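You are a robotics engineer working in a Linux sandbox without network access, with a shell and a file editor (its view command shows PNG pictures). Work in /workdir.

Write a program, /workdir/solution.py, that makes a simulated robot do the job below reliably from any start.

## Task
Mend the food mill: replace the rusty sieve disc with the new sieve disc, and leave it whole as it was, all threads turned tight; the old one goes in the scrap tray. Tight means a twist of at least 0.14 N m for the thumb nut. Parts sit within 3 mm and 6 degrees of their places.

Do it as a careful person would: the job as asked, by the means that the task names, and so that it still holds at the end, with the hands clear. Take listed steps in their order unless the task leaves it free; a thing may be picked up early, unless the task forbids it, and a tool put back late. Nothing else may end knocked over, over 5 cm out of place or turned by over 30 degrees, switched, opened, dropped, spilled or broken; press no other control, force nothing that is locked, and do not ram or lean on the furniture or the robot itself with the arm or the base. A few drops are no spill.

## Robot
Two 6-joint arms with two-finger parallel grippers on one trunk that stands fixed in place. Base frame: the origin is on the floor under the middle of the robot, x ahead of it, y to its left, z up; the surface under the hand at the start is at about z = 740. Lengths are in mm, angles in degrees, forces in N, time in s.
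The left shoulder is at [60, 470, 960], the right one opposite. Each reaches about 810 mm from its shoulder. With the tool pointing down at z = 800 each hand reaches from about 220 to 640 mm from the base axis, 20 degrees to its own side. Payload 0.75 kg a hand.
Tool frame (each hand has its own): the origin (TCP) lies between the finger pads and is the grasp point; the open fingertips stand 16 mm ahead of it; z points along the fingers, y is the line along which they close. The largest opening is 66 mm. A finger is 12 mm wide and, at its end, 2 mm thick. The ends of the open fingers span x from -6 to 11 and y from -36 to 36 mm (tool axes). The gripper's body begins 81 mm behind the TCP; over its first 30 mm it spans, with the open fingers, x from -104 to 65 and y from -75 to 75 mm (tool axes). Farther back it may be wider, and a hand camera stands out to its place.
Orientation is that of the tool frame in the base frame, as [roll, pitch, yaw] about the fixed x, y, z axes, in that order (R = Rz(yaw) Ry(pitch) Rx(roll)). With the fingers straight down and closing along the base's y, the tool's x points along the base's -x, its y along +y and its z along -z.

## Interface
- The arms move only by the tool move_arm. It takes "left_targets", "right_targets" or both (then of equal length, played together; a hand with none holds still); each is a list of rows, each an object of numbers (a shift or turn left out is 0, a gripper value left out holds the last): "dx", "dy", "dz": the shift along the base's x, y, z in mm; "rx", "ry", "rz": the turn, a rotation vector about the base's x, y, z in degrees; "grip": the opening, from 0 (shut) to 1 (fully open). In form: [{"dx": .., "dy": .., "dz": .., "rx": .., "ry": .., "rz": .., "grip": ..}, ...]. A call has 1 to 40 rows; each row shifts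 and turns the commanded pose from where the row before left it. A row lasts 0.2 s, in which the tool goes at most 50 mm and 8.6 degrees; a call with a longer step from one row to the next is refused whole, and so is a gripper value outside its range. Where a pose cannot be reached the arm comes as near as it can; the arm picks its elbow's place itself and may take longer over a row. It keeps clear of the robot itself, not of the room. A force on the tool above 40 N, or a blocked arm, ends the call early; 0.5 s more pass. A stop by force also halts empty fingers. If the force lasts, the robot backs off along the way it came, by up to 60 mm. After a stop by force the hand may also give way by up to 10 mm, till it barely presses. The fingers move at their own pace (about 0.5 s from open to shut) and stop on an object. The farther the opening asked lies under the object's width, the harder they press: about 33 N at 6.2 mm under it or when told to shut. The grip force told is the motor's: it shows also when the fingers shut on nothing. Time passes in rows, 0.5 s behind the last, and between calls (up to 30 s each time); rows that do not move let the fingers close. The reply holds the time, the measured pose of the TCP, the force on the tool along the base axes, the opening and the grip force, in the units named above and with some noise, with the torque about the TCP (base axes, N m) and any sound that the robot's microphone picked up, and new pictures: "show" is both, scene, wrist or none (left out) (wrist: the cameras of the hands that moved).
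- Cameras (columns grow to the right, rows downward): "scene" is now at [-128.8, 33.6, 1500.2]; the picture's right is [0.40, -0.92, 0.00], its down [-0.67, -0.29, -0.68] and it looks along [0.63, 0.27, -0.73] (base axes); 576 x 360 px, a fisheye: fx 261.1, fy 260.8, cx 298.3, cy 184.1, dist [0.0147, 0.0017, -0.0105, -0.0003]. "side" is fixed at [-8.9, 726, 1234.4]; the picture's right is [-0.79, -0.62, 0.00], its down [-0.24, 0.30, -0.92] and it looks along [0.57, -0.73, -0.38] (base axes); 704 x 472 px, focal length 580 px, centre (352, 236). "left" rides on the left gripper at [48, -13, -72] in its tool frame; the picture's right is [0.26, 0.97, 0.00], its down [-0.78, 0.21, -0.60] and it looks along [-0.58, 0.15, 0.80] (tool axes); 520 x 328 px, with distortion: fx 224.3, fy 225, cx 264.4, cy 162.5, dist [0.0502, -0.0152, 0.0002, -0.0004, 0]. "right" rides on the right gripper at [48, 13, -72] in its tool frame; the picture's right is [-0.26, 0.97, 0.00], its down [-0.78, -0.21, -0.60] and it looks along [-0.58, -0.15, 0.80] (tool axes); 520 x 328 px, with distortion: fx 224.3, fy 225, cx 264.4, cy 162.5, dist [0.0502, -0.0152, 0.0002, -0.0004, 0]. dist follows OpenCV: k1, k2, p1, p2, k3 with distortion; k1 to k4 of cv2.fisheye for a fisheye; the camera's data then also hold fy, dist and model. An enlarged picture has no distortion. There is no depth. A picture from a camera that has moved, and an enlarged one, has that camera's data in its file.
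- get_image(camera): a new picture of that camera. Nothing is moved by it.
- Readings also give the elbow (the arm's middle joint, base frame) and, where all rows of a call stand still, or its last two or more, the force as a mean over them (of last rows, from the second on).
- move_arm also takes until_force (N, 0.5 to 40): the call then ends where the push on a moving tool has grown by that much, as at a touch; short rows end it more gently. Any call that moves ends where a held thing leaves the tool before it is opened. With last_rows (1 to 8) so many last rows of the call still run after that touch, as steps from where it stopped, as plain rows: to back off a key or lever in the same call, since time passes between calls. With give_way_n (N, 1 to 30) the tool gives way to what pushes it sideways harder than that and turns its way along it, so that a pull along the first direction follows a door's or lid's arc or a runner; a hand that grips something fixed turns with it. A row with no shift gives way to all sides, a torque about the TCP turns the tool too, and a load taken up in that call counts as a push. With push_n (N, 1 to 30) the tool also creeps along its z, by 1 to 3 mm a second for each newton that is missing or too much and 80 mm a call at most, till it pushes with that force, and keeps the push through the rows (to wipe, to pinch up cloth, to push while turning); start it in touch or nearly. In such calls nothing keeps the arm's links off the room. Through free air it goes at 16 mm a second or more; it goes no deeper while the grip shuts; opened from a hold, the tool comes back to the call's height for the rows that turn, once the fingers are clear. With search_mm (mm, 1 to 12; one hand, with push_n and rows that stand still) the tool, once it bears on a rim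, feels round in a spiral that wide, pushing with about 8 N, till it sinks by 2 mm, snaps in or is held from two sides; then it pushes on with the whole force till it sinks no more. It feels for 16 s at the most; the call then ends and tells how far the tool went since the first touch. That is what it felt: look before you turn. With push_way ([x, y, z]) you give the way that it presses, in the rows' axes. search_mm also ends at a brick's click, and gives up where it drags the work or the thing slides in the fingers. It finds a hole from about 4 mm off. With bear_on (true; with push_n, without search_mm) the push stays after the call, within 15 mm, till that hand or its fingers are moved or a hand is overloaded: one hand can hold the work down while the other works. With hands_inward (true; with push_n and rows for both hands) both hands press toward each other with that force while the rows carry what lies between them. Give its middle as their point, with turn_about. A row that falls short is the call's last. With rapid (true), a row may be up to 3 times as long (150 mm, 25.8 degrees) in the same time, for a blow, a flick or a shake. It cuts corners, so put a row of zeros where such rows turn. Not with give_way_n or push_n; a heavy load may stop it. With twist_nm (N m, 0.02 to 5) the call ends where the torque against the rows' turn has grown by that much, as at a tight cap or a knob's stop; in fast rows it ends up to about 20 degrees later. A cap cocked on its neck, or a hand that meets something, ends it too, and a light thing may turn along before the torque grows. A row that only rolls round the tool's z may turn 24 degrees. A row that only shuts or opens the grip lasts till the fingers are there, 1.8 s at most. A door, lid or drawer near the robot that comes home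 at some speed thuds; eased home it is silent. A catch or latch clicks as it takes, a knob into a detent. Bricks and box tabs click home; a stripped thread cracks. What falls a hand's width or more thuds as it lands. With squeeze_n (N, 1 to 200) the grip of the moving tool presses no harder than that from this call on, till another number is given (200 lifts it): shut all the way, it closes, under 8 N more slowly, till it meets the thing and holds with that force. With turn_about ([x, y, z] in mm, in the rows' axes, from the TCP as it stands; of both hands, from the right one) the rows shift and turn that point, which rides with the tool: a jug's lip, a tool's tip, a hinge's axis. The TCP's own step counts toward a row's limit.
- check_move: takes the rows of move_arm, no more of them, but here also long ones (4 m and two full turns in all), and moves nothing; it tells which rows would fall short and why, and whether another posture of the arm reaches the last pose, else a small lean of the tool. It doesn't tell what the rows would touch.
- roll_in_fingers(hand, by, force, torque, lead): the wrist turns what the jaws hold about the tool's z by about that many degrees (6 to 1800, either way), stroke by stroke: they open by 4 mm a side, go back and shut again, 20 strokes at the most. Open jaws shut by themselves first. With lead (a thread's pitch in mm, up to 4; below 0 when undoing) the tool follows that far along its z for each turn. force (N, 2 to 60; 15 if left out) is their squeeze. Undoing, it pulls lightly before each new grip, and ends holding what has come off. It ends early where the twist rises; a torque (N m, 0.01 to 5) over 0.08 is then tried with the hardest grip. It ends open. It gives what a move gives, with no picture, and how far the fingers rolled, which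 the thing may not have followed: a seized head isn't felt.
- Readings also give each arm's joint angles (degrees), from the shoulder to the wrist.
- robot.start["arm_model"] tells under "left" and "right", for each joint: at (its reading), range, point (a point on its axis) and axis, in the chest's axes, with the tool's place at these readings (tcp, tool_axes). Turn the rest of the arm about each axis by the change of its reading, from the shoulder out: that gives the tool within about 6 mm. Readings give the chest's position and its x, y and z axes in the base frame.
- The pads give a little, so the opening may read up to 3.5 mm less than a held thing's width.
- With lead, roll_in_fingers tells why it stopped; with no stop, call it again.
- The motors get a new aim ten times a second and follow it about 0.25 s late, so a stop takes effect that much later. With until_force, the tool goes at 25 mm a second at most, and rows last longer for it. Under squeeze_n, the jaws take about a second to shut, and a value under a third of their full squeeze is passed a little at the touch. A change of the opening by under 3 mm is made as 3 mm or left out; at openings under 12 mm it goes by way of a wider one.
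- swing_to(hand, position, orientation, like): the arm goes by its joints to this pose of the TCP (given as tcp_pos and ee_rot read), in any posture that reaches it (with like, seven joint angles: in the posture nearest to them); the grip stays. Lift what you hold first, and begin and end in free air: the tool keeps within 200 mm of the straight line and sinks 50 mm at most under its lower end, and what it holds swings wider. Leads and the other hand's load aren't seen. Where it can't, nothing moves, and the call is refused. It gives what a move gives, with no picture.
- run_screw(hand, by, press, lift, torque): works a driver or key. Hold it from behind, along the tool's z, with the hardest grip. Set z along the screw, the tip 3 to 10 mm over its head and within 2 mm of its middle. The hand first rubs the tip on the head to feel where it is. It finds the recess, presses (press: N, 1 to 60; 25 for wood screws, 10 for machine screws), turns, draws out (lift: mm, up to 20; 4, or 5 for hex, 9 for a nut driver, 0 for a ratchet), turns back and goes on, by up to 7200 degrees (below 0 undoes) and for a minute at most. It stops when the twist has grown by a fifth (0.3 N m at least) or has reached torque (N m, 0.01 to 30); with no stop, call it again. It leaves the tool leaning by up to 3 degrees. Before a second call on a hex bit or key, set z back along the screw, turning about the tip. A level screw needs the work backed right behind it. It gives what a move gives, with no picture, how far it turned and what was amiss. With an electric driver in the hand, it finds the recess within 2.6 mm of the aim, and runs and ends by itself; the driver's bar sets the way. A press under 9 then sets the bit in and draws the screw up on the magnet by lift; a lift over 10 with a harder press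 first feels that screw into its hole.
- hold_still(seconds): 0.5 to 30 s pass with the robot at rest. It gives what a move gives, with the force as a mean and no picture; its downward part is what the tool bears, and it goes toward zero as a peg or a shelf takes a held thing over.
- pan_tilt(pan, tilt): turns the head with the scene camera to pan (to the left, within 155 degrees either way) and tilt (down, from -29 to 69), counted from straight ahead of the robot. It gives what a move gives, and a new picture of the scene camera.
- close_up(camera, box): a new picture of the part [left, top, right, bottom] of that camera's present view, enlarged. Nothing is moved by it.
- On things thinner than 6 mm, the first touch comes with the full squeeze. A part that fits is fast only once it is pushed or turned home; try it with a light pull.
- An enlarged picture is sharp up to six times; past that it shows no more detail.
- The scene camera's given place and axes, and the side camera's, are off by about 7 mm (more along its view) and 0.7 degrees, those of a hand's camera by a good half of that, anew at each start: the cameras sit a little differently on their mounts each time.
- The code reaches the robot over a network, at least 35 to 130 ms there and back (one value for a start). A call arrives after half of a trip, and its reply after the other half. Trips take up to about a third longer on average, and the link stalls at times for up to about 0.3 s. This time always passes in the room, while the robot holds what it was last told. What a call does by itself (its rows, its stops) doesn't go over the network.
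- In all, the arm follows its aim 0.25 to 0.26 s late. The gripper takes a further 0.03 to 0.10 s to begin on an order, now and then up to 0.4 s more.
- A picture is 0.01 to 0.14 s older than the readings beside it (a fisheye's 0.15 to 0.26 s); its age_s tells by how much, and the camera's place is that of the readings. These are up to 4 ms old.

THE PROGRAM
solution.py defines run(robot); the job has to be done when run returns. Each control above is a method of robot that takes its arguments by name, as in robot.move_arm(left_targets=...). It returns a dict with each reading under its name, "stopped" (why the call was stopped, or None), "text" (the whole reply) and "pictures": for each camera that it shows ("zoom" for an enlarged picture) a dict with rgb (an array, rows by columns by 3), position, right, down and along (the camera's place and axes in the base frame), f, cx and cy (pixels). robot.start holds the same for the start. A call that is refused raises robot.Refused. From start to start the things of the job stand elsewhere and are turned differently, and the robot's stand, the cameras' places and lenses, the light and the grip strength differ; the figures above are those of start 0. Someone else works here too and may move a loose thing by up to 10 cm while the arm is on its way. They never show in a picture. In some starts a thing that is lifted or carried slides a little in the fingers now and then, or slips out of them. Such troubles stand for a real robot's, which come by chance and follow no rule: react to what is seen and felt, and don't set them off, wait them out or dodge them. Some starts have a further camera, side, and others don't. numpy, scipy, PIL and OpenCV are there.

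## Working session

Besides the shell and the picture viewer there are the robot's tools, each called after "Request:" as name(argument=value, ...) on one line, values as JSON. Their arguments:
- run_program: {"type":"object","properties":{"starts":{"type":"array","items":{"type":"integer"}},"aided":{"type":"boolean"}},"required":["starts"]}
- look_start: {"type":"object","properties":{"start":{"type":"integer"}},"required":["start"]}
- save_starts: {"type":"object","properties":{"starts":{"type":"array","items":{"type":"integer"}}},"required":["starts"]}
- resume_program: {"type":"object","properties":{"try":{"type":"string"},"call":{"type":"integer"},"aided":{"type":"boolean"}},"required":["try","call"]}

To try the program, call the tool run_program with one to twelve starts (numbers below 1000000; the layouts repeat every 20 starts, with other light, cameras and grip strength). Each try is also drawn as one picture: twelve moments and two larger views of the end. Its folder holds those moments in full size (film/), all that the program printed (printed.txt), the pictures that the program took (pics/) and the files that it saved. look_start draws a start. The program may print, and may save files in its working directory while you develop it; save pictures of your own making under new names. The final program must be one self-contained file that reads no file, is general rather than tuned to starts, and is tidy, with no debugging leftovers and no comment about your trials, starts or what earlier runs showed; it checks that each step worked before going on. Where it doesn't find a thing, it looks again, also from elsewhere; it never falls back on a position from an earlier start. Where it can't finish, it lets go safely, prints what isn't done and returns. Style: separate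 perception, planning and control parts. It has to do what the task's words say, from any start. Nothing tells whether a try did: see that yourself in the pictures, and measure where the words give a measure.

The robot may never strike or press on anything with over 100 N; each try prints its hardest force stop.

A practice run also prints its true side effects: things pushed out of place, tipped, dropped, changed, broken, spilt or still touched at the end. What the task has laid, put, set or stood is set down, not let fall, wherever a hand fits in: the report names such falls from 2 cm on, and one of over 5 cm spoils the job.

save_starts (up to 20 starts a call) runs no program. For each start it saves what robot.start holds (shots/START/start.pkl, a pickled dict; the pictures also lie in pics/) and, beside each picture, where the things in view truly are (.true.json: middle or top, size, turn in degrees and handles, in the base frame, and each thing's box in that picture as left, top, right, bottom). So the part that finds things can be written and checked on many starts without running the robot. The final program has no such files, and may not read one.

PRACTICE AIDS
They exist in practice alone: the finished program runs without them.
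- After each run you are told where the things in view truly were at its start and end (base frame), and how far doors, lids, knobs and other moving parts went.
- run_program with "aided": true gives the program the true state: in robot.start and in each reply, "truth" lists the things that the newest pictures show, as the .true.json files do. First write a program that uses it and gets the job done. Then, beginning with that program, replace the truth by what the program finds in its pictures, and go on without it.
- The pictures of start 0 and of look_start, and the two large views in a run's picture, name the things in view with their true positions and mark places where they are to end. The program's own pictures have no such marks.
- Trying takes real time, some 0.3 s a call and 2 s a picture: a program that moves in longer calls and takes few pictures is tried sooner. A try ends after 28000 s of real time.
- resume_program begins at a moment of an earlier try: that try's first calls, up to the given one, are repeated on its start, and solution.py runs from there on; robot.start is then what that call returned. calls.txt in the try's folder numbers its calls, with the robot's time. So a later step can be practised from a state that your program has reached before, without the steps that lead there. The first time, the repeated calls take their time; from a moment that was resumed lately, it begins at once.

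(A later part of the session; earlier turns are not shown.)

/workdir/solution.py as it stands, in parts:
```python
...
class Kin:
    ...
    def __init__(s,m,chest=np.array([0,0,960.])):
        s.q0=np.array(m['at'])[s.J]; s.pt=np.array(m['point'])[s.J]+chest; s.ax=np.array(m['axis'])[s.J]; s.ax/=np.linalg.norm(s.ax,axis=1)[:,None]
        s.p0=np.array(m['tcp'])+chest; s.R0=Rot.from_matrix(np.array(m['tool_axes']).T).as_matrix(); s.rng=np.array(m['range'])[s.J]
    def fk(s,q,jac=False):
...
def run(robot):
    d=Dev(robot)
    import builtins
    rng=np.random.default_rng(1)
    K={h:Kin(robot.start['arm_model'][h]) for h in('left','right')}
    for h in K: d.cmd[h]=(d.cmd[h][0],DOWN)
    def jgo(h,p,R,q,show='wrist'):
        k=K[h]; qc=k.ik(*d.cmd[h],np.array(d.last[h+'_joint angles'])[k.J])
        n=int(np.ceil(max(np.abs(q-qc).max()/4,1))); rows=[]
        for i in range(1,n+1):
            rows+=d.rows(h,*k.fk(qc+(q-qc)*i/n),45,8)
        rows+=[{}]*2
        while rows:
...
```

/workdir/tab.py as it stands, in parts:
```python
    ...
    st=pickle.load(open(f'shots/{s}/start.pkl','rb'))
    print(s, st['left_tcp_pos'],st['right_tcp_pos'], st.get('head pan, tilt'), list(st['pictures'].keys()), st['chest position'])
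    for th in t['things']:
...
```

```bash
mkdir -p /workdir/src; cd /workdir; cat > src/a_geom.py <<'E'
import cv2
import numpy as np
from scipy.spatial.transform import Rotation

# =============================================================================
# Geometry. Lengths in mm, angles in degrees, poses are 4 x 4 matrices.
# =============================================================================

BENCH = 740.0                       # height of the bench top
UP = np.array([0.0, 0.0, 1.0])


class Trouble(Exception):
    """A step that could not be done."""


def turn(vector):
    """Rotation matrix of a rotation vector."""
    return cv2.Rodrigues(np.radians(np.asarray(vector, float)))[0]


def turn_of(matrix):
    """Rotation vector of a rotation matrix."""
    return np.degrees(Rotation.from_matrix(matrix).as_rotvec())


def pose(position=(0, 0, 0), rotation=None):
    result = np.eye(4)
    result[:3, 3] = position
    if rotation is not None:
        result[:3, :3] = rotation
    return result


def upright(x, y, z, yaw=0.0):
    return pose((x, y, z), turn((0, 0, yaw)))


def inverse(t):
    return pose(-t[:3, :3].T @ t[:3, 3], t[:3, :3].T)


def carry(t, points):
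    """Points moved by a pose."""
    return np.asarray(points, float) @ t[:3, :3].T + t[:3, 3]


def shifted(t, shift):
    return pose(t[:3, 3] + shift, t[:3, :3])


def raised(t, height):
    return shifted(t, height * UP)


def difference(start, end):
    """Shift and rotation vector, in base axes, from one pose to another."""
    return np.r_[end[:3, 3] - start[:3, 3], turn_of(end[:3, :3] @ start[:3, :3].T)]


def displaced(t, step):
    return pose(t[:3, 3] + step[:3], turn(step[3:]) @ t[:3, :3])


def yaw_of(t):
    return np.degrees(np.arctan2(t[1, 0], t[0, 0]))


def lean_of(t):
    return np.degrees(np.arccos(np.clip(t[2, 2], -1, 1)))


def wrap(angle, period=360.0):
    return (angle + period / 2) % period - period / 2


def heading(azimuth):
    return np.array([np.cos(np.radians(azimuth)), np.sin(np.radians(azimuth)), 0.0])


def azimuth_of(vector):
    return np.degrees(np.arctan2(vector[1], vector[0]))


def unit(vectors):
    return vectors / np.maximum(np.linalg.norm(vectors, axis=-1, keepdims=True), 1e-9)


def hand_axes(azimuth, tilt, roll=0.0):
    """Tool axes with the fingers leaning from straight down toward an azimuth.

    Without roll the hand's camera hangs on the lower side, looking that way.
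    """
    return (turn((0, 0, azimuth)) @ turn((0, -tilt, 0)) @ np.diag([-1.0, 1.0, -1.0])
            @ turn((0, 0, roll)))


def robust_fit(residuals, x, sigma, scale, rounds, group=1):
    """Gauss-Newton with Cauchy weights and a zero-mean prior; gives x and its covariance."""
    sigma = np.asarray(sigma, float)
    for _ in range(rounds):
        r = residuals(x)
        jacobian = np.stack([(residuals(x + 1e-3 * e) - r) / 1e-3 for e in np.eye(len(x))], 1)
        size = (r.reshape(-1, group) ** 2).sum(1)
        weight = np.repeat(1 / (scale ** 2 + size), group)
        normal = jacobian.T @ (jacobian * weight[:, None]) + np.diag(sigma ** -2)
        x = x - np.linalg.solve(normal, jacobian.T @ (weight * r) + x / sigma ** 2)
    return x, np.linalg.inv(normal)


class Chain:
    """Kinematics of one arm: as the motors read it, and as calibrated."""

    JOINTS = [0, 1, 3, 4, 5, 6]
    # Calibration: joint zeros (6), base shift (3) and tilt (2), camera shift and turn (6).
    SPREAD = np.array([1.5, 1.5, 1.5, 2.5, 2.5, 2.5, 3, 3, 6, 0.8, 0.8, 3, 3, 3, 0.3, 0.3, 0.3])

    def __init__(self, start, side):
        model = start["arm_model"][side]
        chest = pose(start["chest position"],
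                     Rotation.from_matrix(np.array(start["chest axes"]).T).as_matrix())
        self.at = np.array(model["at"])[self.JOINTS]
        self.limits = np.array(model["range"])[self.JOINTS]
        self.points = carry(chest, np.array(model["point"])[self.JOINTS])
        self.axes = unit(np.array(model["axis"])[self.JOINTS] @ chest[:3, :3].T)
        axes = Rotation.from_matrix(np.array(model["tool_axes"]).T).as_matrix()
        self.home = chest @ pose(model["tcp"], axes)
        self.shoulder = self.points[1]
        self.errors = np.zeros(len(self.SPREAD))

    def forward(self, q):
        """Tool pose, joint points and joint axes as the motors read them."""
        t = np.eye(4)
        points, axes = np.empty((6, 3)), np.empty((6, 3))
        for i in range(6):
            points[i] = t[:3, :3] @ self.points[i] + t[:3, 3]
            axes[i] = t[:3, :3] @ self.axes[i]
            r = turn(self.axes[i] * (q[i] - self.at[i]))
            t = t @ pose(self.points[i] - r @ self.points[i], r)
        return t @ self.home, points, axes

    def read_pose(self, q):
        return self.forward(q)[0]

    def read_joints(self, target, q):
        """Joint readings near q that go with a read tool pose, or None."""
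        q = np.array(q, float)
        for _ in range(25):
            tool, points, axes = self.forward(q)
            error = difference(tool, target)
            if np.abs(error).max() < 2e-3:
                return q
            jacobian = np.vstack([np.radians(np.cross(axes, tool[:3, 3] - points)).T, axes.T])
            step = np.linalg.solve(jacobian.T @ jacobian + 1e-4 * np.eye(6), jacobian.T @ error)
            q += step * min(1.0, 25 / np.abs(step).max())
        return None

    def base(self, errors):
        tilt = turn((errors[9], errors[10], 0))
        return pose(self.points[0] - tilt @ self.points[0] + errors[6:9], tilt)

    def true_pose(self, q, errors=None):
        errors = self.errors if errors is None else errors
        return self.base(errors) @ self.read_pose(q + errors[:6])

    def true_joints(self, target, q):
        """Joint readings near q at which the tool truly stands at the target, or None."""
        q = self.read_joints(inverse(self.base(self.errors)) @ target, q + self.errors[:6])
        return None if q is None else q - self.errors[:6]

    def true_camera(self, q, read_camera, errors=None):
        errors = self.errors if errors is None else errors
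        mount = inverse(self.read_pose(q)) @ read_camera
        return self.true_pose(q, errors) @ mount @ pose(errors[11:14], turn(errors[14:17]))

    def posture(self, target):
        """Elbow-up joint readings for a true tool pose, or None where it is out of reach."""
        wrist = carry(target, (0, 0, -200)) - self.shoulder
        span = np.linalg.norm(wrist)
        if not 200 < span < 604:
            return None
        bend = 2 * np.degrees(np.arccos(span / 606))
        rise = np.degrees(np.arcsin(wrist[2] / span))
        swing = self.axes[0][2] * azimuth_of(wrist)
        q = np.array([swing, 78.7 - rise - bend / 2, bend + 11.3, 0.0, 45.0, 0.0])
        tool, _, axes = self.forward(q)
        forearm, fingers = axes[3], target[:3, 2]
        if forearm @ (tool[:3, 3] - self.shoulder) < 0:
            forearm = -forearm
        hinge = unit(np.cross(forearm, fingers))
        q[3] = np.degrees(np.arctan2(np.cross(axes[4], hinge) @ axes[3], axes[4] @ hinge))
        q[4] = np.degrees(np.arccos(np.clip(forearm @ fingers, -1, 1)))
        tool, _, axes = self.forward(q)
        q[5] = turn_of(target[:3, :3] @ tool[:3, :3].T) @ axes[5]
        return self.true_joints(target, q)

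    def room(self, q):
        """Degrees left to the nearest joint limit or stretched-out posture."""
        if q is None:
            return -1.0
        return min((q - self.limits[:, 0]).min(), (self.limits[:, 1] - q).min(),
                   q[2] - 22, q[4] - 12, 100 - abs(q[3]))
E
cat > src/b_view.py <<'E'


# =============================================================================
# Perception: pictures and the calibration of the arms on the bench's grain
# =============================================================================

class View:
    """A picture with its lens and its pose (x right, y down, z along)."""

    def __init__(self, picture):
        self.rgb = np.asarray(picture["rgb"])
        self.height, self.width = self.rgb.shape[:2]
        self.focal = np.array([picture["f"], picture.get("fy", picture["f"])], float)
        self.centre = np.array([picture["cx"], picture["cy"]], float)
        self.model = picture.get("model")
        self.dist = np.asarray(picture.get("dist", np.zeros(5)), float)
        axes = np.array([picture["right"], picture["down"], picture["along"]], float).T
        self.read_pose = pose(picture["position"], Rotation.from_matrix(axes).as_matrix())
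        self.pose = self.read_pose
        self.side = self.q = self.hand = self.opening = None

    @property
    def eye(self):
        return self.pose[:3, 3]

    def project(self, points):
        """Pixels of points; those far off the line of sight land outside the picture."""
        local = carry(inverse(self.pose), points)
        depth = local[..., 2]
        ahead = depth > 0.4 * np.linalg.norm(local, axis=-1)
        flat = local[..., :2] / np.where(ahead, depth, 1.0)[..., None]
        r2 = (flat ** 2).sum(-1)
        k = self.dist
        if self.model == "fisheye":
            r = np.sqrt(r2) + 1e-9
            a = np.arctan(r)
            gain = a * (1 + k[0] * a ** 2 + k[1] * a ** 4 + k[2] * a ** 6 + k[3] * a ** 8) / r
            flat = flat * gain[..., None]
        elif k.any():
            x, y = flat[..., 0], flat[..., 1]
            gain = 1 + k[0] * r2 + k[1] * r2 ** 2 + k[4] * r2 ** 3
            flat = np.stack([x * gain + 2 * k[2] * x * y + k[3] * (r2 + 2 * x * x),
                             y * gain + 2 * k[3] * x * y + k[2] * (r2 + 2 * y * y)], -1)
        return np.where(ahead[..., None], flat * self.focal + self.centre, -1e4)

    def inside(self, pixels, margin=0):
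        return ((pixels >= margin) & (pixels <= np.array([self.width, self.height]) - 1 - margin)).all(-1)

    def scale(self, points):
        """Pixels per mm at these points."""
        return self.focal[0] / np.maximum((points - self.eye) @ self.pose[:3, 2], 1.0)


def sample(image, pixels, smooth=True):
    """The image's values at an array of pixels with two leading axes."""
    pixels = pixels.astype(np.float32)
    return cv2.remap(image, pixels[..., 0], pixels[..., 1],
                     cv2.INTER_LINEAR if smooth else cv2.INTER_NEAREST)


def wood_mask(rgb):
    hsv = cv2.cvtColor(cv2.GaussianBlur(rgb, (0, 0), 0.8).astype(np.float32) / 255, cv2.COLOR_RGB2HSV)
    return (hsv[..., 0] > 18) & (hsv[..., 0] < 55) & (hsv[..., 1] > 0.2) & (hsv[..., 2] > 0.2)


class Grain:
    """The bench's grain in one view, laid flat on a grid."""

    STEP = 1.5
    XS, YS = np.arange(180, 800, STEP), np.arange(-720, 720, STEP)
    GRID = np.stack([*np.meshgrid(XS, YS), np.full((len(YS), len(XS)), BENCH)], -1)
    HALF = 16

    def __init__(self, view):
        self.pose = view.pose
        wood = cv2.morphologyEx(wood_mask(view.rgb).astype(np.uint8), cv2.MORPH_CLOSE, np.ones((3, 3)))
        wood = cv2.erode(wood, np.ones((7, 7), np.uint8), borderValue=0)
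        pixels = view.project(self.GRID)
        slant = np.linalg.norm(self.GRID - view.eye, axis=-1) / (view.eye[2] - BENCH)
        pixels[np.sqrt(slant) / view.scale(self.GRID) > 3.0] = -99
        self.mask = sample(wood, pixels, smooth=False).astype(np.float32)
        grey = sample(np.log(view.rgb.astype(np.float32).mean(2) + 10), pixels) * self.mask
        fine, coarse = (cv2.GaussianBlur(grey, (0, 0), s) / (cv2.GaussianBlur(self.mask, (0, 0), s) + 1e-6)
                        for s in (0.9, 4))
        self.detail = (fine - coarse) * self.mask
        self.whole = cv2.blur(self.mask, (2 * self.HALF + 1,) * 2) > 0.97

    def matches(self, other, reach):
        """Patches seen in both: their rays in either camera and a 2 x 2 weight."""
        half, rim, rows = self.HALF, self.HALF + reach, []
        both = (self.whole & other.whole)[rim:-rim:22, rim:-rim:22]
        for i, j in np.argwhere(both) * 22 + rim:
            score = cv2.matchTemplate(other.detail[i - rim:i + rim + 1, j - rim:j + rim + 1],
                                      self.detail[i - half:i + half + 1, j - half:j + half + 1],
                                      cv2.TM_CCOEFF_NORMED)
            _, peak, _, (x, y) = cv2.minMaxLoc(score)
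            if peak < 0.6 or min(x, y) < 1 or max(x, y) > 2 * reach - 1:
                continue
            n = score[y - 1:y + 2, x - 1:x + 2]
            skew = (n[0, 2] + n[2, 0] - n[2, 2] - n[0, 0]) / 4
            bend = np.array([[2 * peak - n[1, 2] - n[1, 0], skew], [skew, 2 * peak - n[2, 1] - n[0, 1]]])
            sharpness, ways = np.linalg.eigh(bend)
            if sharpness[0] < 0.005:
                continue
            fine = np.linalg.solve(bend, [(n[1, 2] - n[1, 0]) / 2, (n[2, 1] - n[0, 1]) / 2])
            if np.abs(fine).max() < 1.2:
                shift = np.r_[(np.array([x, y]) - reach + fine) * self.STEP, 0]
                rows.append(np.r_[self.GRID[i, j], self.GRID[i, j] + shift,
                                  (ways * np.sqrt(sharpness / 0.2)).T.ravel()])
        if len(rows) < 8:
            return np.empty((0, 10))
        rows = np.array(rows)
        _, agree = cv2.findHomography(rows[:, 0:2].copy(), rows[:, 3:5].copy(), cv2.RANSAC, 2.0)
        if agree is None or agree.sum() < 8:
            return np.empty((0, 10))
        rows = rows[agree[:, 0] > 0]
        return np.c_[carry(inverse(self.pose), rows[:, 0:3]), carry(inverse(other.pose), rows[:, 3:6]),
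                     rows[:, 6:]]


def match_views(views, reach):
    """Grain matches of each view with those that overlap it most, led by both views' indices."""
    grains = [Grain(view) for view in views]
    cover = np.array([grain.whole[::8, ::8].ravel() for grain in grains], np.float32)
    overlap = cover @ cover.T
    np.fill_diagonal(overlap, 0)
    sides = np.array([view.side for view in views])
    pairs = set()
    for i, view in enumerate(views):
        for group, count in ((sides == view.side, 6), (sides != view.side, 2)):
            best = np.argsort(-overlap[i] * group)[:count]
            pairs |= {(min(i, j), max(i, j)) for j in best if group[j] and overlap[i, j] > 40}
    found = [(pair, grains[pair[0]].matches(grains[pair[1]], reach)) for pair in sorted(pairs)]
    return np.vstack([np.empty((0, 12))] + [np.c_[np.tile(pair, (len(m), 1)), m] for pair, m in found])


def calibrate(chains, views):
    """Fits both arms' errors so that all hand pictures agree about the bench's grain.

    Gives the typical disagreement that is left, in mm.
    """
    sides = list(chains)
    spread = np.tile(Chain.SPREAD, (2, 1))
    spread[0, [0, 6, 7]] = 1e-3         # the first arm fixes where the frame lies on the bench

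    def cameras(x):
        errors = dict(zip(sides, x.reshape(2, -1)))
        return np.array([chains[v.side].true_camera(v.q, v.read_pose, errors[v.side]) for v in views])

    def disagreement(x):
        poses, spots, heights = cameras(x), [], 0
        for index, rays in ((matches[:, 0], matches[:, 2:5]), (matches[:, 1], matches[:, 5:8])):
            t = poses[index.astype(int)]
            rays = np.einsum("nij,nj->ni", t[:, :3, :3], rays)
            height = t[:, 2, 3] - BENCH
            spots.append(t[:, :2, 3] - rays[:, :2] * (height / rays[:, 2])[:, None])
            heights = heights + height
        gap = np.einsum("nij,nj->ni", matches[:, 8:].reshape(-1, 2, 2), spots[0] - spots[1])
        return (gap * (600 / heights)[:, None]).ravel()

    x = np.concatenate([chains[side].errors for side in sides])
    for reach, scale in ((28, 3.0), (12, 1.0), (4, 0.5)):
        matches = match_views(views, reach)
        if len(matches) < 200:
            return np.inf
        x, _ = robust_fit(disagreement, x, spread.ravel() * 4, scale, 4, group=2)
        for view, camera in zip(views, cameras(x)):
            view.pose = camera
    for side, errors in zip(sides, x.reshape(2, -1)):
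        chains[side].errors = errors
    return np.median(np.abs(disagreement(x)))
E
cat > src/e_arm.py <<'E'


# =============================================================================
# Control: the arms
# =============================================================================

OPEN = 66.0                         # the gripper's largest opening


class Arm:
    """Drives one arm to true poses, making up for the friction in its joints."""

    FRICTION = np.array([0.17, 0.9, 0.38, 0.22, 0.25, 0.25])    # how far a joint trails its aim
    NOISE = np.array([0.02, 0.03, 0.04, 0.12, 0.09, 0.15])      # errors not worth a move

    def __init__(self, robot, side):
        self.robot, self.side = robot, side
        self.chain = Chain(robot.start, side)
        self.take(robot.start)
        self.mount = inverse(self.chain.read_pose(self.q)) @ View(robot.start["pictures"][side]).read_pose
        self.aim = self.q.copy()            # the joints of the commanded pose
        self.trail = np.zeros(6)            # the part of aim - q that friction accounts for

    def take(self, reply):
        """Takes the readings from a reply."""
        side = self.side
        self.reply = reply
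        self.opening = reply[side + "_width"]
        self.force = np.array(reply[side + "_force"])
        read = pose(reply[side + "_tcp_pos"],
                    Rotation.from_euler("xyz", reply[side + "_ee_rot"], degrees=True).as_matrix())
        rough = np.array(reply[side + "_joint angles"])[Chain.JOINTS]
        fine = self.chain.read_joints(read, rough)
        self.q = rough if fine is None or np.abs(fine - rough).max() > 1.5 else fine
        return reply

    @property
    def tool(self):
        return self.chain.true_pose(self.q)

    @property
    def camera(self):
        return self.chain.true_camera(self.q, self.chain.read_pose(self.q) @ self.mount)

    def send(self, rows, **options):
        return self.take(self.robot.move_arm(**{self.side + "_targets": rows}, **options))

    def rows_to(self, aim):
        """Rows that bring the commanded pose to these joints."""
        step = difference(self.chain.read_pose(self.aim), self.chain.read_pose(aim))
        count = int(max(np.linalg.norm(step[:3]) / 48, np.linalg.norm(step[3:]) / 8.4)) + 1
        self.aim = aim
        return [dict(zip(("dx", "dy", "dz", "rx", "ry", "rz"), map(float, step / count)))] * count

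    def follow(self, path, **options):
        """Moves through a list of joint readings; False if the robot stopped on the way."""
        sag = self.aim - self.q - self.trail
        rows, last = [], self.q
        for q in path:
            moving = np.abs(q - last) > self.NOISE / len(path)
            trail = np.where(moving, np.sign(q - last) * self.FRICTION, self.trail)
            if not rows and len(path) > 1:
                rows += self.rows_to(last + sag + trail)
            rows += self.rows_to(q + sag + trail)
            self.trail, last = trail, q
        for first in range(0, len(rows), 40):
            if self.send(rows[first:first + 40], **options)["stopped"]:
                self.forget()
                return False
        return True

    def forget(self):
        """After the robot has set its aim by itself."""
        self.aim, self.trail = self.q.copy(), np.zeros(6)

    def relax(self):
        """Takes the strain off the joints, so that they don't creep."""
        rows = self.rows_to(self.aim - self.trail)
        self.trail = np.zeros(6)
        self.send(rows)

    def line(self, target, step):
        """Joint readings along the straight way to a true pose."""
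        start, path, q = self.tool, [], self.q
        way = difference(start, target)
        count = int(max(np.linalg.norm(way[:3]) / step, np.linalg.norm(way[3:]) / min(7, step / 2))) + 1
        for i in range(1, count + 1):
            q = self.chain.true_joints(displaced(start, way * i / count), q)
            if q is None:
                raise Trouble(f"the {self.side} arm can't reach its goal")
            path.append(q)
        return path

    def sweep(self, goal):
        """Joint readings along the even way to a posture."""
        steps = np.abs(goal - self.q) / (3.5, 3.5, 4, 7, 7, 7.5)
        count = int(steps.max()) + 1
        return [self.q + (goal - self.q) * i / count for i in range(1, count + 1)]

    def settle(self, target, within=0.4, tries=8):
        """Corrects the pose until it is on the target; gives the distance left."""
        for attempt in range(tries + 1):
            error = difference(self.tool, target)
            left = max(np.linalg.norm(error[:3]), 1.5 * np.linalg.norm(error[3:]))
            if left < within or attempt == tries:
                break
            self.follow(self.line(target, 20))
        return left

    def slide(self, target, step=25.0, within=0.4):
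        """Goes straight to a true pose."""
        self.follow(self.line(target, step))
        return self.settle(target, within)

    def grip(self, opening, squeeze=200):
        self.send([{"grip": float(np.clip(opening / OPEN, 0, 1))}], squeeze_n=squeeze)
        return self.opening

    def look(self, points=None, margin=0.0):
        """A picture from the hand's camera, enlarged round the points if there are any."""
        if points is None:
            reply = self.robot.get_image(camera=self.side)
            view = View(reply["pictures"][self.side])
        else:
            lens = View(self.robot.start["pictures"][self.side])
            lens.pose = self.camera
            reply = self.robot.close_up(camera=self.side, box=box_round(lens, points, margin))
            view = View(reply["pictures"]["zoom"])
        self.mount = inverse(self.chain.read_pose(self.q)) @ view.read_pose
        view.side, view.q, view.hand, view.opening = self.side, self.q, self.tool, self.opening
        view.pose = self.chain.true_camera(self.q, view.read_pose)
        return view


def box_round(lens, points, margin):
    """The part of a camera's view that holds the points, with a margin in mm."""
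    points = np.asarray(points, float).reshape(-1, 3)
    pixels = lens.project(points)
    seen = pixels[:, 0] > -5e3
    size = np.array([lens.width, lens.height], float)
    if not seen.any():
        return [0.0, 0.0, *size.tolist()]
    rim = margin * lens.scale(points[seen]).max()
    low = np.clip(pixels[seen].min(0) - rim, 0, size)
    high = np.clip(pixels[seen].max(0) + rim, 0, size)
    half = np.maximum((high - low) / 2, size / 12)
    middle = np.clip((low + high) / 2, half, size - half)
    return np.r_[middle - half, middle + half].round(1).tolist()
E
cat > dev/exp1.py <<'E'

import pickle
from PIL import Image
np.set_printoptions(precision=2,suppress=True,linewidth=200)
LOG=open('log.txt','w')
def P(*a): print(*a,file=LOG,flush=True)
def looking(arm, point, azimuth, elevation, distance, rolls=range(-180,180,10), offset=(0,-14)):
    """tool poses whose camera looks at the point"""
    out=[]
    d=heading(azimuth)*np.cos(np.radians(elevation))-UP*np.sin(np.radians(elevation))
    for roll in rolls:
        R=hand_axes(azimuth,90-elevation,roll)@turn((-offset[1]*-1,0,0))
        cam=pose(np.array(point)-d*distance,R)
        T=cam@inverse(arm.mount); q=arm.chain.posture(T)
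        if arm.chain.room(q)>8: out.append((lean_of(T@np.diag([1,-1,-1,1.])),T,q))
    return sorted(out,key=lambda o:o[0])
def cal_poses(side):
    sg=1 if side=='left' else -1
    az=-sg*40
    out=[]
    for x,y,z,a,t,r in [(330,380,1000,0,0,0),(400,430,930,-60,20,-70),(300,330,920,60,22,110),(430,300,1040,0,25,130),
                      (380,200,1000,40,25,100),(300,160,1060,-100,15,-10),(400,80,1010,20,15,0),(330,30,1000,0,25,-130),
                      (420,150,1060,-50,25,-70),(350,280,930,-100,25,-20),(440,380,960,0,25,-140),(290,250,1080,170,20,-170)]:
        out.append(pose((x,sg*y,z),hand_axes(az-sg*a,t,-sg*r)))
    return out
def run(robot):
    arms={s:Arm(robot,s) for s in('right','left')}
    views=[]
    L,R=arms['left'],arms['right']
    for a,sg in((L,1),(R,-1)):
        a.take(L.reply)
        a.follow(a.sweep(a.chain.posture(pose((300,sg*450,1050),hand_axes(0,0)))))
    for a,sg in((L,1),(R,-1)):
        for T in cal_poses(a.side):
            q=a.chain.posture(T); P(a.side,q,a.chain.room(q))
            if a.chain.room(q)<3: continue
            a.follow(a.sweep(q)); P('   err',difference(a.tool,T)); a.relax(); views.append(a.look())
        a.follow(a.sweep(a.chain.posture(pose((300,sg*450,1050),hand_axes(0,0)))))
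    e=calibrate({s:a.chain for s,a in arms.items()},views)
    P('cal',e,R.chain.errors,L.chain.errors)
    P([k for k in robot.get_image(camera='right')])
    # tracking test
    T=pose((400,-330,880),hand_axes(40,22))
    R.follow(R.sweep(R.chain.posture(T)))
    rng=np.random.default_rng(0)
    for k in range(14):
        if k: T=shifted(T,rng.normal(size=3)*(1 if k<6 else 5) if k<10 else np.array([0,0,60*(-1)**k]))
        for i in range(8):
            R.follow(R.line(T,10)); e=difference(R.tool,T); P(k,i,e)
            if np.linalg.norm(e[:3])<.3 and np.linalg.norm(e[3:])<.25: break
        R.relax(); P('  relaxed',difference(R.tool,T))
    mv=[]
    R.slide(pose((400,-300,1030),hand_axes(40,22)),within=5)
    c=np.array([467,-83,850.])
    for az,el,dist in [(40,50,300),(0,55,290),(-30,65,280),(80,50,300),(110,62,280),(40,70,270),(40,85,260),(70,35,330),(15,35,330)]:
        o=looking(R,c,az,el,dist)
        if not o: P('no',az,el); continue
        _,T,q=o[0]; P(az,el,T[:3,3],q)
        if T[2,3]<935: continue
        R.follow(R.sweep(q)); R.relax()
        mv.append(R.look([c+[0,0,-20]],110)); mv.append(R.look([c+[0,0,25]],45))
    pickle.dump(([v.__dict__ for v in views],[v.__dict__ for v in mv],{s:a.chain.errors for s,a in arms.items()}),open('views.pkl','wb'))
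E
cat src/a_geom.py src/b_view.py src/e_arm.py dev/exp1.py > solution.py
cat > /tmp/an.py <<'E'
exec(open('/workdir/solution.py').read().replace("open('log.txt','w')","None"))
st=pickle.load(open('/workdir/shots/0/start.pkl','rb'))
for s in('right','left'):
    ch=Chain(st,s)
    for T in cal_poses(s):
        q=ch.posture(T); al=T[:3,:3]@np.array([-.58,-.15 if s=='right' else .15,.8]); print(s,q,'%.0f'%ch.room(q),T[:3,3]+al*(740-T[2,3])/al[2],al[2].round(2))
E
python3 /tmp/an.py
```

```text
right [ 18.41 -12.76 115.44  -0.02  77.36 -21.61] 49 [ 505.74 -296.18  740.  ] -0.8
right [ 12.92  -7.19 126.59 -15.39  44.69 -27.64] 33 [ 616.87 -351.9   740.  ] -0.64
right [ 14.65  -9.74 132.08  25.96  58.59  10.73] 46 [ 401.27 -315.29  740.  ] -0.87
right [ 20.74  -5.69 103.99   9.47  58.27 107.38] 46 [ 476.39 -407.38  740.  ] -0.93
right [ 31.45   1.61 103.28  21.53  59.81  42.99] 48 [ 554.31 -194.81  740.  ] -0.83
right [ 58.88  10.74  77.45 -13.22  98.93 107.61] 27 [ 481.84 -523.61  740.  ] -0.62
right [ 47.69  21.86  70.65   3.29  72.88 -12.91] 48 [622.7  175.63 740.  ] -0.62
right [  61.98   16.26   83.37  -10.88   57.45 -104.04] 45 [246.57 120.04 740.  ] -0.83
right [ 50.39  14.82  73.95 -21.99  79.14  -7.75] 47 [816.97  55.82 740.  ] -0.58
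right [ 46.71   6.99 110.68 -25.18  71.74  96.68] 54 [ 546.42 -574.08  740.  ] -0.47
right [  6.44  -3.15 117.08  18.8   46.35 175.74] -1 [ 365.32 -282.05  740.  ] -0.87
right [ 41.3    4.94  82.36   4.17 112.32  22.19] 14 [ 409.91 -284.73  740.  ] -0.94
left [ 18.44 -12.69 115.38  -0.02  77.36 -21.62] 49 [505.74 296.18 740.  ] -0.8
left [ 12.96  -7.14 126.53 -15.37  44.71 -27.65] 33 [616.87 351.9  740.  ] -0.64
left [ 14.68  -9.68 132.01  25.96  58.62  10.73] 46 [401.27 315.29 740.  ] -0.87
left [ 20.76  -5.64 103.94   9.48  58.29 107.36] 46 [476.39 407.38 740.  ] -0.93
left [ 31.46   1.66 103.22  21.54  59.85  42.97] 48 [554.31 194.81 740.  ] -0.83
left [ 58.88  10.79  77.4  -13.22  98.94 107.56] 27 [481.84 523.61 740.  ] -0.62
left [ 47.7   21.92  70.56   3.3   72.93 -12.93] 48 [ 622.7  -175.63  740.  ] -0.62
left [  61.98   16.29   83.34  -10.86   57.46 -104.08] 45 [ 246.57 -120.04  740.  ] -0.83
left [ 50.4   14.89  73.87 -21.98  79.15  -7.78] 47 [816.97 -55.82 740.  ] -0.58
left [ 46.71   7.03 110.63 -25.18  71.75  96.64] 54 [546.42 574.08 740.  ] -0.47
left [  6.48  -3.11 117.03  18.81  46.37 175.75] -1 [365.32 282.05 740.  ] -0.87
left [ 41.31   5.02  82.28   4.17 112.34  22.16] 14 [409.91 284.73 740.  ] -0.94
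```

```bash
cd /workdir; python3 - <<'E'
import re
s=open('dev/exp1.py').read()
s=s.replace("(440,380,960,0,25,-140)","(440,380,960,0,25,140)").replace("(350,280,930,-100,25,-20)","(400,280,950,-100,28,-130)").replace("(420,150,1060,-50,25,-70)","(420,150,1060,-50,25,-160)")
open('dev/exp1.py','w').write(s)
E
cat src/a_geom.py src/b_view.py src/e_arm.py dev/exp1.py > solution.py; python3 /tmp/an.py | head -12
```

```text
right [ 18.41 -12.76 115.44  -0.02  77.36 -21.61] 49 [ 505.74 -296.18  740.  ] -0.8
right [ 12.92  -7.19 126.59 -15.39  44.69 -27.64] 33 [ 616.87 -351.9   740.  ] -0.64
right [ 14.65  -9.74 132.08  25.96  58.59  10.73] 46 [ 401.27 -315.29  740.  ] -0.87
right [ 20.74  -5.69 103.99   9.47  58.27 107.38] 46 [ 476.39 -407.38  740.  ] -0.93
right [ 31.45   1.61 103.28  21.53  59.81  42.99] 48 [ 554.31 -194.81  740.  ] -0.83
right [ 58.88  10.74  77.45 -13.22  98.93 107.61] 27 [ 481.84 -523.61  740.  ] -0.62
right [ 47.69  21.86  70.65   3.29  72.88 -12.91] 48 [622.7  175.63 740.  ] -0.62
right [  61.98   16.26   83.37  -10.88   57.45 -104.04] 45 [246.57 120.04 740.  ] -0.83
right [ 50.4   14.82  73.96 -22.04  79.08 -97.73] 47 [403.28 -28.96 740.  ] -0.93
right [ 42.77  12.24 100.11 -28.16  76.18 -18.32] 50 [ 537.61 -243.88  740.  ] -0.83
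right [  6.43  -3.15 117.08  18.87  46.39  95.68] 34 [ 451.39 -448.12  740.  ] -0.95
right [ 41.3    4.94  82.36   4.17 112.32  22.19] 14 [ 409.91 -284.73  740.  ] -0.94
```

Request:
run_program(starts=[0], aided=true)

```text
start 0: the program ran to its end; ended at 268 s after 234 calls; force stops 0; side effects: none; picture: runs/006_start0/film.png
truly, at the start (base frame, mm): food mill bowl middle [439.0, -46.0, 821.0], turned -48.0 degrees; sieve disc middle [534.0, -342.0, 753.0], turned 177.0 degrees; mill paddle middle [475.0, -92.0, 821.0], turned -48.0 degrees; mill bridge middle [467.0, -83.0, 843.0], turned -48.0 degrees; mill crank middle [468.0, -112.0, 883.0], turned -88.0 degrees; thumb nut middle [467.0, -83.0, 894.0], turned -48.0 degrees; rusty sieve disc middle [467.0, -83.0, 786.0], turned -48.0 degrees; scrap tray top [525.0, 295.0, 744.0], turned -90.0 degrees
truly, at the end (base frame, mm): food mill bowl middle [439.0, -46.0, 821.0], turned -48.0 degrees; sieve disc middle [534.0, -342.0, 753.0], turned 177.0 degrees; mill paddle middle [475.0, -92.0, 821.0], turned -48.0 degrees; mill bridge middle [467.0, -83.0, 843.0], turned -48.0 degrees; mill crank middle [468.0, -112.0, 883.0], turned -88.0 degrees; thumb nut middle [467.0, -83.0, 894.0], turned -48.0 degrees; rusty sieve disc middle [467.0, -83.0, 786.0], turned -48.0 degrees; scrap tray top [525.0, 295.0, 744.0], turned -90.0 degrees; scrap tray middle [525.0, 295.0, 752.0], turned -90.0 degrees
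```

```bash
cd /workdir; cat runs/006*/log.txt | sed -n '1,8p;48,200p'
```

```text
left [ 18.44 -12.69 115.38  -0.02  77.36 -21.62] 48.63628636661586
   err [-0.8   0.4   1.6  -0.29 -0.81  0.1 ]
left [ 12.96  -7.14 126.53 -15.37  44.71 -27.65] 32.7095558717948
   err [ 2.    4.   -2.7   0.49 -0.48  0.86]
left [ 14.68  -9.68 132.01  25.96  58.62  10.73] 45.986758639227475
   err [ 5.   -5.2   3.1  -2.04  0.24 -1.01]
left [ 20.76  -5.64 103.94   9.48  58.29 107.36] 46.290766138509575
   err [-4.4   3.1   7.4  -1.57 -0.08 -0.01]
   err [-1.1  -2.8  -0.4  -2.3  -1.94 -1.09]
cal 0.11276591913225639 [ 0.   -0.21 -0.28  1.61  0.27  0.23  0.   -0.   -0.94  0.18  0.43  0.63  4.3  -3.5  -0.36  1.32 -1.86] [-0.04 -0.33 -0.15 -1.2   2.03  0.93 -0.41  0.85  0.83  0.23  0.47  3.14 -1.63  1.15  0.34  0.01 -0.16]
['stopped', 'text', 'taken', 'truth', 'pictures']
0 0 [-0.51  0.59  2.23 -0.   -0.01  0.13]
0 1 [-1.4  -0.32 -0.39 -0.08  0.2  -0.23]
0 2 [ 1.3   0.46 -0.9  -0.08 -0.07 -0.12]
0 3 [-0.48 -0.23  0.22 -0.08 -0.08  0.29]
0 4 [-0.15 -1.22 -0.66  0.27  0.23 -0.33]
0 5 [ 0.11  0.38  0.02 -0.07  0.06  0.23]
0 6 [ 0.77 -0.85  0.46 -0.43 -0.23 -0.36]
0 7 [-0.47  1.39 -0.15  0.21  0.16  0.34]
  relaxed [-1.18  1.31 -0.94  0.15  0.37  0.38]
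1 0 [ 0.63 -0.09  0.34 -0.09 -0.21 -0.16]
1 1 [-0.75  0.24  0.08  0.06  0.04  0.36]
1 2 [ 0.65 -0.17  0.56  0.12 -0.03 -0.14]
1 3 [-0.65  0.11 -0.75 -0.02 -0.15  0.08]
1 4 [ 0.8   0.46  0.64 -0.28  0.15  0.1 ]
1 5 [ 0.46 -0.09  0.46  0.18 -0.24 -0.29]
1 6 [-1.35 -0.15 -0.02 -0.    0.11  0.36]
1 7 [ 0.83  0.43 -0.15 -0.01 -0.01 -0.18]
  relaxed [ 0.92  0.25 -0.26 -0.14  0.14 -0.07]
2 0 [-0.23  0.8   0.35  0.33  0.02  0.03]
2 1 [ 1.13  0.04  0.08 -0.11 -0.47 -0.34]
2 2 [ 0.26 -0.51 -0.28  0.05 -0.1   0.12]
2 3 [-1.38 -0.98 -1.09 -0.27  0.43 -0.03]
2 4 [-0.64  1.63  0.97  0.34  0.14  0.47]
2 5 [ 0.2  -0.43  0.47 -0.3  -0.1  -0.49]
2 6 [-1.45 -1.01 -0.58 -0.08  0.06  0.12]
2 7 [ 0.07  0.12 -0.85  0.34  0.43 -0.25]
  relaxed [ 0.38  0.22 -0.75  0.41  0.35 -0.25]
3 0 [ 2.14  0.43  1.41 -0.09 -0.35  0.11]
3 1 [-0.64 -0.25  0.03  0.13  0.11 -0.2 ]
3 2 [-0.07  0.22 -0.4  -0.23 -0.2   0.11]
3 3 [ 0.76 -0.37 -0.09 -0.02 -0.16  0.08]
3 4 [-0.02  0.17  0.25  0.27  0.22  0.08]
3 5 [-0.35 -0.84  0.92 -0.07  0.06  0.03]
3 6 [-0.55  0.72 -1.19  0.05 -0.09 -0.09]
3 7 [ 0.77 -0.82  0.04  0.14  0.38 -0.22]
  relaxed [ 2.04 -0.07  1.91 -0.09 -0.35  0.11]
4 0 [-0.22  0.42 -0.24  0.06  0.05 -0.04]
4 1 [-0.71 -0.76 -0.73 -0.    0.26  0.  ]
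4 2 [ 0.66  0.6   1.45 -0.09 -0.34  0.01]
4 3 [-1.01 -0.97 -2.15 -0.14  0.27 -0.04]
4 4 [-0.62  0.44 -0.83 -0.    0.25  0.2 ]
4 5 [ 0.3  -0.71  1.06  0.18 -0.38 -0.12]
4 6 [-0.85  0.82 -0.15 -0.08  0.07 -0.18]
4 7 [ 0.37 -0.47 -0.65 -0.21  0.07  0.19]
  relaxed [ 0.47 -0.66 -0.56 -0.28  0.15  0.19]
5 0 [-0.25  0.54  0.54  0.28  0.24 -0.32]
5 1 [-0.56  0.52 -0.08 -0.07 -0.08  0.29]
5 2 [-0.06  0.09 -0.6  -0.09 -0.21 -0.05]
5 3 [ 0.99 -1.09 -0.18  0.2  -0.11 -0.14]
5 4 [-0.1   1.05  0.41 -0.27  0.16  0.2 ]
5 5 [-0.02 -0.5  -0.17  0.26 -0.18 -0.14]
5 6 [0.05 0.55 0.03 0.07 0.18 0.21]
5 7 [ 0.2   0.03 -0.01 -0.41  0.03  0.13]
  relaxed [ 0.1   0.03 -0.02 -0.41  0.03  0.13]
6 0 [-0.92  0.1  -0.45  0.4  -0.04 -0.36]
6 1 [ 0.12 -0.28 -0.09 -0.21 -0.05 -0.03]
6 2 [ 0.67 -0.86  0.04  0.07  0.05  0.08]
6 3 [ 0.65  0.12  0.13  0.07 -0.08 -0.06]
6 4 [ 0.45  0.22  0.04  0.07 -0.08  0.04]
6 5 [-0.05  0.02  0.24  0.07 -0.08  0.04]
  relaxed [-0.47 -0.18 -0.08 -0.07  0.08 -0.26]
7 0 [ 1.15  0.55  0.2  -0.13 -0.01  0.21]
7 1 [-0.51 -0.04  1.04  0.22  0.01  0.32]
7 2 [-0.07  0.13 -0.54 -0.34 -0.05 -0.07]
7 3 [-0.14  0.45 -0.4   0.01  0.12 -0.12]
7 4 [-0.93 -0.45  0.3   0.01  0.12 -0.12]
7 5 [ 0.17  0.25 -0.7  -0.06  0.05  0.14]
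7 6 [ 1.08 -0.27  0.7   0.07 -0.24  0.1 ]
7 7 [-0.94 -0.85  0.8  -0.06  0.06 -0.15]
  relaxed [-0.83 -0.37  0.8   0.07 -0.09 -0.16]
8 0 [-0.24 -0.48 -0.32  0.01  0.39  0.25]
8 1 [ 0.23  0.84  0.04 -0.09 -0.33  0.01]
8 2 [-0.03 -0.11  0.17  0.13  0.12  0.  ]
  relaxed [ 0.87 -0.12  0.37  0.13 -0.02 -0.04]
9 0 [-0.75 -0.24 -1.03  0.07  0.2  -0.19]
9 1 [-1.77 -0.91 -0.24 -0.26  0.3   0.25]
9 2 [ 1.94  1.64  0.87  0.26 -0.29 -0.27]
9 3 [ 0.83 -1.23  0.14 -0.34 -0.03  0.23]
9 4 [-1.14  1.13  0.19  0.33 -0.24 -0.04]
9 5 [ 0.25 -0.53 -0.54  0.07  0.21 -0.39]
9 6 [-0.05 -0.   -0.82 -0.12  0.27  0.58]
9 7 [ 0.05 -0.67  0.86  0.12 -0.28 -0.41]
  relaxed [ 0.24 -0.98  0.74  0.05 -0.33 -0.54]
10 0 [-0.95  0.28 -0.28 -0.1   0.    0.1 ]
10 1 [-0.62  0.58 -0.74  0.25  0.03  0.2 ]
10 2 [-0.23  0.39 -0.56  0.11  0.04  0.17]
10 3 [ 0.2   1.21  1.8  -0.29  0.11 -0.02]
10 4 [ 0.09 -0.63  0.95  0.31 -0.32  0.03]
10 5 [-0.24 -0.4  -0.07  0.04  0.13 -0.12]
10 6 [ 1.05  0.79 -0.68  0.04  0.13 -0.13]
10 7 [-0.05 -0.43  0.31 -0.24 -0.26  0.28]
  relaxed [-0.36 -0.53  0.5  -0.24 -0.26  0.19]
11 0 [ 1.11  0.27 -0.96 -0.2   0.24 -0.26]
11 1 [-0.58 -0.04  0.15 -0.14  0.02 -0.1 ]
11 2 [ 0.78 -0.17  0.78  0.4  -0.32 -0.14]
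11 3 [-0.73 -0.03  0.09  0.14 -0.02  0.37]
11 4 [-1.09 -0.31 -1.05 -0.33  0.38  0.05]
11 5 [ 0.28 -0.23  0.8   0.34  0.03 -0.05]
11 6 [-0.7  -0.28 -0.99 -0.36 -0.15 -0.32]
11 7 [ 0.73 -0.03  0.06 -0.14  0.01  0.2 ]
  relaxed [1.05 0.08 0.38 0.07 0.06 0.08]
12 0 [-2.02  2.28  0.59  0.39 -0.14  0.8 ]
12 1 [ 0.48 -1.4  -1.08 -0.02  0.2  -0.23]
12 2 [ 0.52 -0.2   1.6  -0.3  -0.04 -0.07]
12 3 [-0.02  0.16 -0.67  0.16 -0.3  -0.02]
12 4 [-0.53 -0.62 -1.28 -0.03  0.06  0.03]
12 5 [ 0.03  0.7   0.73 -0.02  0.21 -0.12]
12 6 [ 1.46 -0.03  1.02  0.03 -0.29  0.06]
12 7 [-0.83 -0.   -0.76  0.12  0.18  0.01]
  relaxed [-1.14 -0.2  -0.87  0.05  0.27 -0.19]
13 0 [ 2.12  1.78 -1.15 -0.2   0.09  0.4 ]
13 1 [ 0.58 -2.05  0.67  0.33  0.05 -0.85]
13 2 [ 0.01 -0.28  0.63 -0.5  -0.57  0.63]
13 3 [ 0.14 -0.24  0.26 -0.07 -0.06  0.  ]
13 4 [-0.96  0.4  -0.52  0.08  0.48 -0.1 ]
13 5 [ 0.15 -0.84 -0.44 -0.07  0.08 -0.06]
13 6 [-0.16  1.06  0.28  0.07 -0.08  0.34]
13 7 [-0.45 -0.37  0.26  0.12 -0.14 -0.47]
  relaxed [-0.47 -0.77  0.04 -0.02 -0.11 -0.7 ]
40 50 [ 372.81 -163.03 1024.94] [45.49  4.23 93.37 -3.86 65.29 -9.07]
0 55 [ 364.31  -83.42 1026.77] [ 56.18  21.87  67.29 -12.26  84.09  41.4 ]
-30 65 [ 407.94  -53.27 1032.84] [ 51.15  40.42  33.89  -4.11 101.57  74.54]
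80 50 [ 446.34 -204.48 1025.13] [ 29.11  13.72  80.34  11.7   75.12 -68.2 ]
110 62 [ 492.54 -154.22 1029.35] [ 34.42  41.13  33.09   3.31 104.47 -89.45]
40 70 [ 430.9  -112.62 1028.85] [ 44.09  38.22  38.47  -1.79 106.   -11.11]
40 85 [ 466.55 -106.22 1022.93] [33.75 39.49 40.35 21.37 97.09 71.13]
70 35 [ 403.4  -260.66 1005.13] [ 19.79  -4.12 111.41  28.15  54.5  -78.99]
15 35 [ 283.83 -132.17 1004.28] [ 69.15  -2.35 109.97 -33.39  56.59  52.86]
```

```bash
cd /workdir; cp runs/006_start0/views.pkl dev/views0.pkl; cat > dev/hdr.py <<'E'

import pickle
from PIL import Image
np.set_printoptions(precision=2,suppress=True,linewidth=200)
LOG=open('log.txt','w')
def P(*a): print(*a,file=LOG,flush=True)
E
cat > dev/exp2.py <<'E'
def run(robot):
    R=Arm(robot,'right'); out=[]
    R.aim=R.chain.read_joints(pose(R.tool[:3,3],hand_axes(0,0)),R.q)
    for T in (pose((400,-330,880),hand_axes(40,22)),pose((450,-100,1000),hand_axes(40,22))):
        R.follow(R.sweep(R.chain.posture(raised(T,1000-T[2,3]))))
        R.follow(R.sweep(R.chain.posture(T))); R.relax()
        a0=R.aim.copy(); amp=np.array([.6,1.8,1.2,1.2,1.2,1.2])
        seq=np.r_[np.arange(0,11),np.arange(9,-11,-1),np.arange(-9,11),np.arange(9,-1,-1)]/10
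        rec=[]
        for s in seq:
            R.send(R.rows_to(a0+amp*s)); q1=R.q.copy(); R.take(robot.hold_still(seconds=1)); rec.append((amp*s,q1-a0,R.q-a0))
        rec2=[]
        for s in (1,-1,0,1,0):
            R.send(R.rows_to(a0+amp*s)); rec2.append((R.reply['clock'],amp*s,R.q-a0))
            for i in range(5): R.take(robot.hold_still(seconds=.5 if i<3 else 3)); rec2.append((R.reply['clock'],amp*s,R.q-a0))
        out.append((rec,rec2))
    pickle.dump(out,open('o.pkl','wb'))
E
cat src/a_geom.py src/b_view.py src/e_arm.py dev/hdr.py dev/exp2.py > solution.py; python3 -c "import matplotlib; print(matplotlib.__version__)"
```

```text
Traceback (most recent call last):
  File "<string>", line 1, in <module>
    import matplotlib; print(matplotlib.__version__)
    ^^^^^^^^^^^^^^^^^
ModuleNotFoundError: No module named 'matplotlib'
```

Request:
run_program(starts=[0,1], aided=true)

```text
start 0: the program ran to its end; ended at 407 s after 310 calls; force stops 0; side effects: none; picture: runs/007_start0/film.png
truly, at the start (base frame, mm): food mill bowl middle [439.0, -46.0, 821.0], turned -48.0 degrees; sieve disc middle [534.0, -342.0, 753.0], turned 177.0 degrees; mill paddle middle [475.0, -92.0, 821.0], turned -48.0 degrees; mill bridge middle [467.0, -83.0, 843.0], turned -48.0 degrees; mill crank middle [468.0, -112.0, 883.0], turned -88.0 degrees; thumb nut middle [467.0, -83.0, 894.0], turned -48.0 degrees; rusty sieve disc middle [467.0, -83.0, 786.0], turned -48.0 degrees; scrap tray top [525.0, 295.0, 744.0], turned -90.0 degrees
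truly, at the end (base frame, mm): food mill bowl middle [439.0, -46.0, 821.0], turned -48.0 degrees; sieve disc middle [534.0, -342.0, 753.0], turned 177.0 degrees; mill paddle middle [475.0, -92.0, 821.0], turned -48.0 degrees; mill bridge middle [467.0, -83.0, 843.0], turned -48.0 degrees; mill crank middle [468.0, -112.0, 883.0], turned -88.0 degrees; thumb nut middle [467.0, -83.0, 894.0], turned -48.0 degrees; rusty sieve disc middle [467.0, -83.0, 786.0], turned -48.0 degrees; scrap tray top [525.0, 295.0, 744.0], turned -90.0 degrees; leaflet middle [734.0, 58.0, 873.0], turned -93.0 degrees

start 1: the program ran to its end; ended at 414 s after 310 calls; force stops 0; side effects: none; picture: runs/007_start1/film.png
truly, at the start (base frame, mm): food mill bowl middle [381.0, 5.0, 821.0], turned -121.0 degrees; sieve disc middle [454.0, -295.0, 753.0], turned -134.0 degrees; mill paddle middle [347.0, -43.0, 821.0], turned -121.0 degrees; mill bridge middle [353.0, -33.0, 843.0], turned -121.0 degrees; mill crank middle [327.0, -42.0, 883.0], turned -161.0 degrees; thumb nut middle [353.0, -33.0, 894.0], turned -121.0 degrees; rusty sieve disc middle [353.0, -33.0, 786.0], turned -121.0 degrees; scrap tray top [475.0, 295.0, 744.0], turned -90.0 degrees; scrap tray middle [475.0, 295.0, 752.0], turned -90.0 degrees; leaflet middle [735.0, -155.0, 873.0], turned -83.0 degrees
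truly, at the end (base frame, mm): food mill bowl middle [381.0, 5.0, 821.0], turned -121.0 degrees; sieve disc middle [454.0, -295.0, 753.0], turned -134.0 degrees; mill paddle middle [347.0, -43.0, 821.0], turned -121.0 degrees; mill bridge middle [353.0, -33.0, 843.0], turned -121.0 degrees; mill crank middle [327.0, -42.0, 883.0], turned -161.0 degrees; thumb nut middle [353.0, -33.0, 894.0], turned -121.0 degrees; rusty sieve disc middle [353.0, -33.0, 786.0], turned -121.0 degrees; scrap tray top [475.0, 295.0, 744.0], turned -90.0 degrees; leaflet middle [735.0, -155.0, 873.0], turned -83.0 degrees; scrap tray middle [475.0, 295.0, 752.0], turned -90.0 degrees
```

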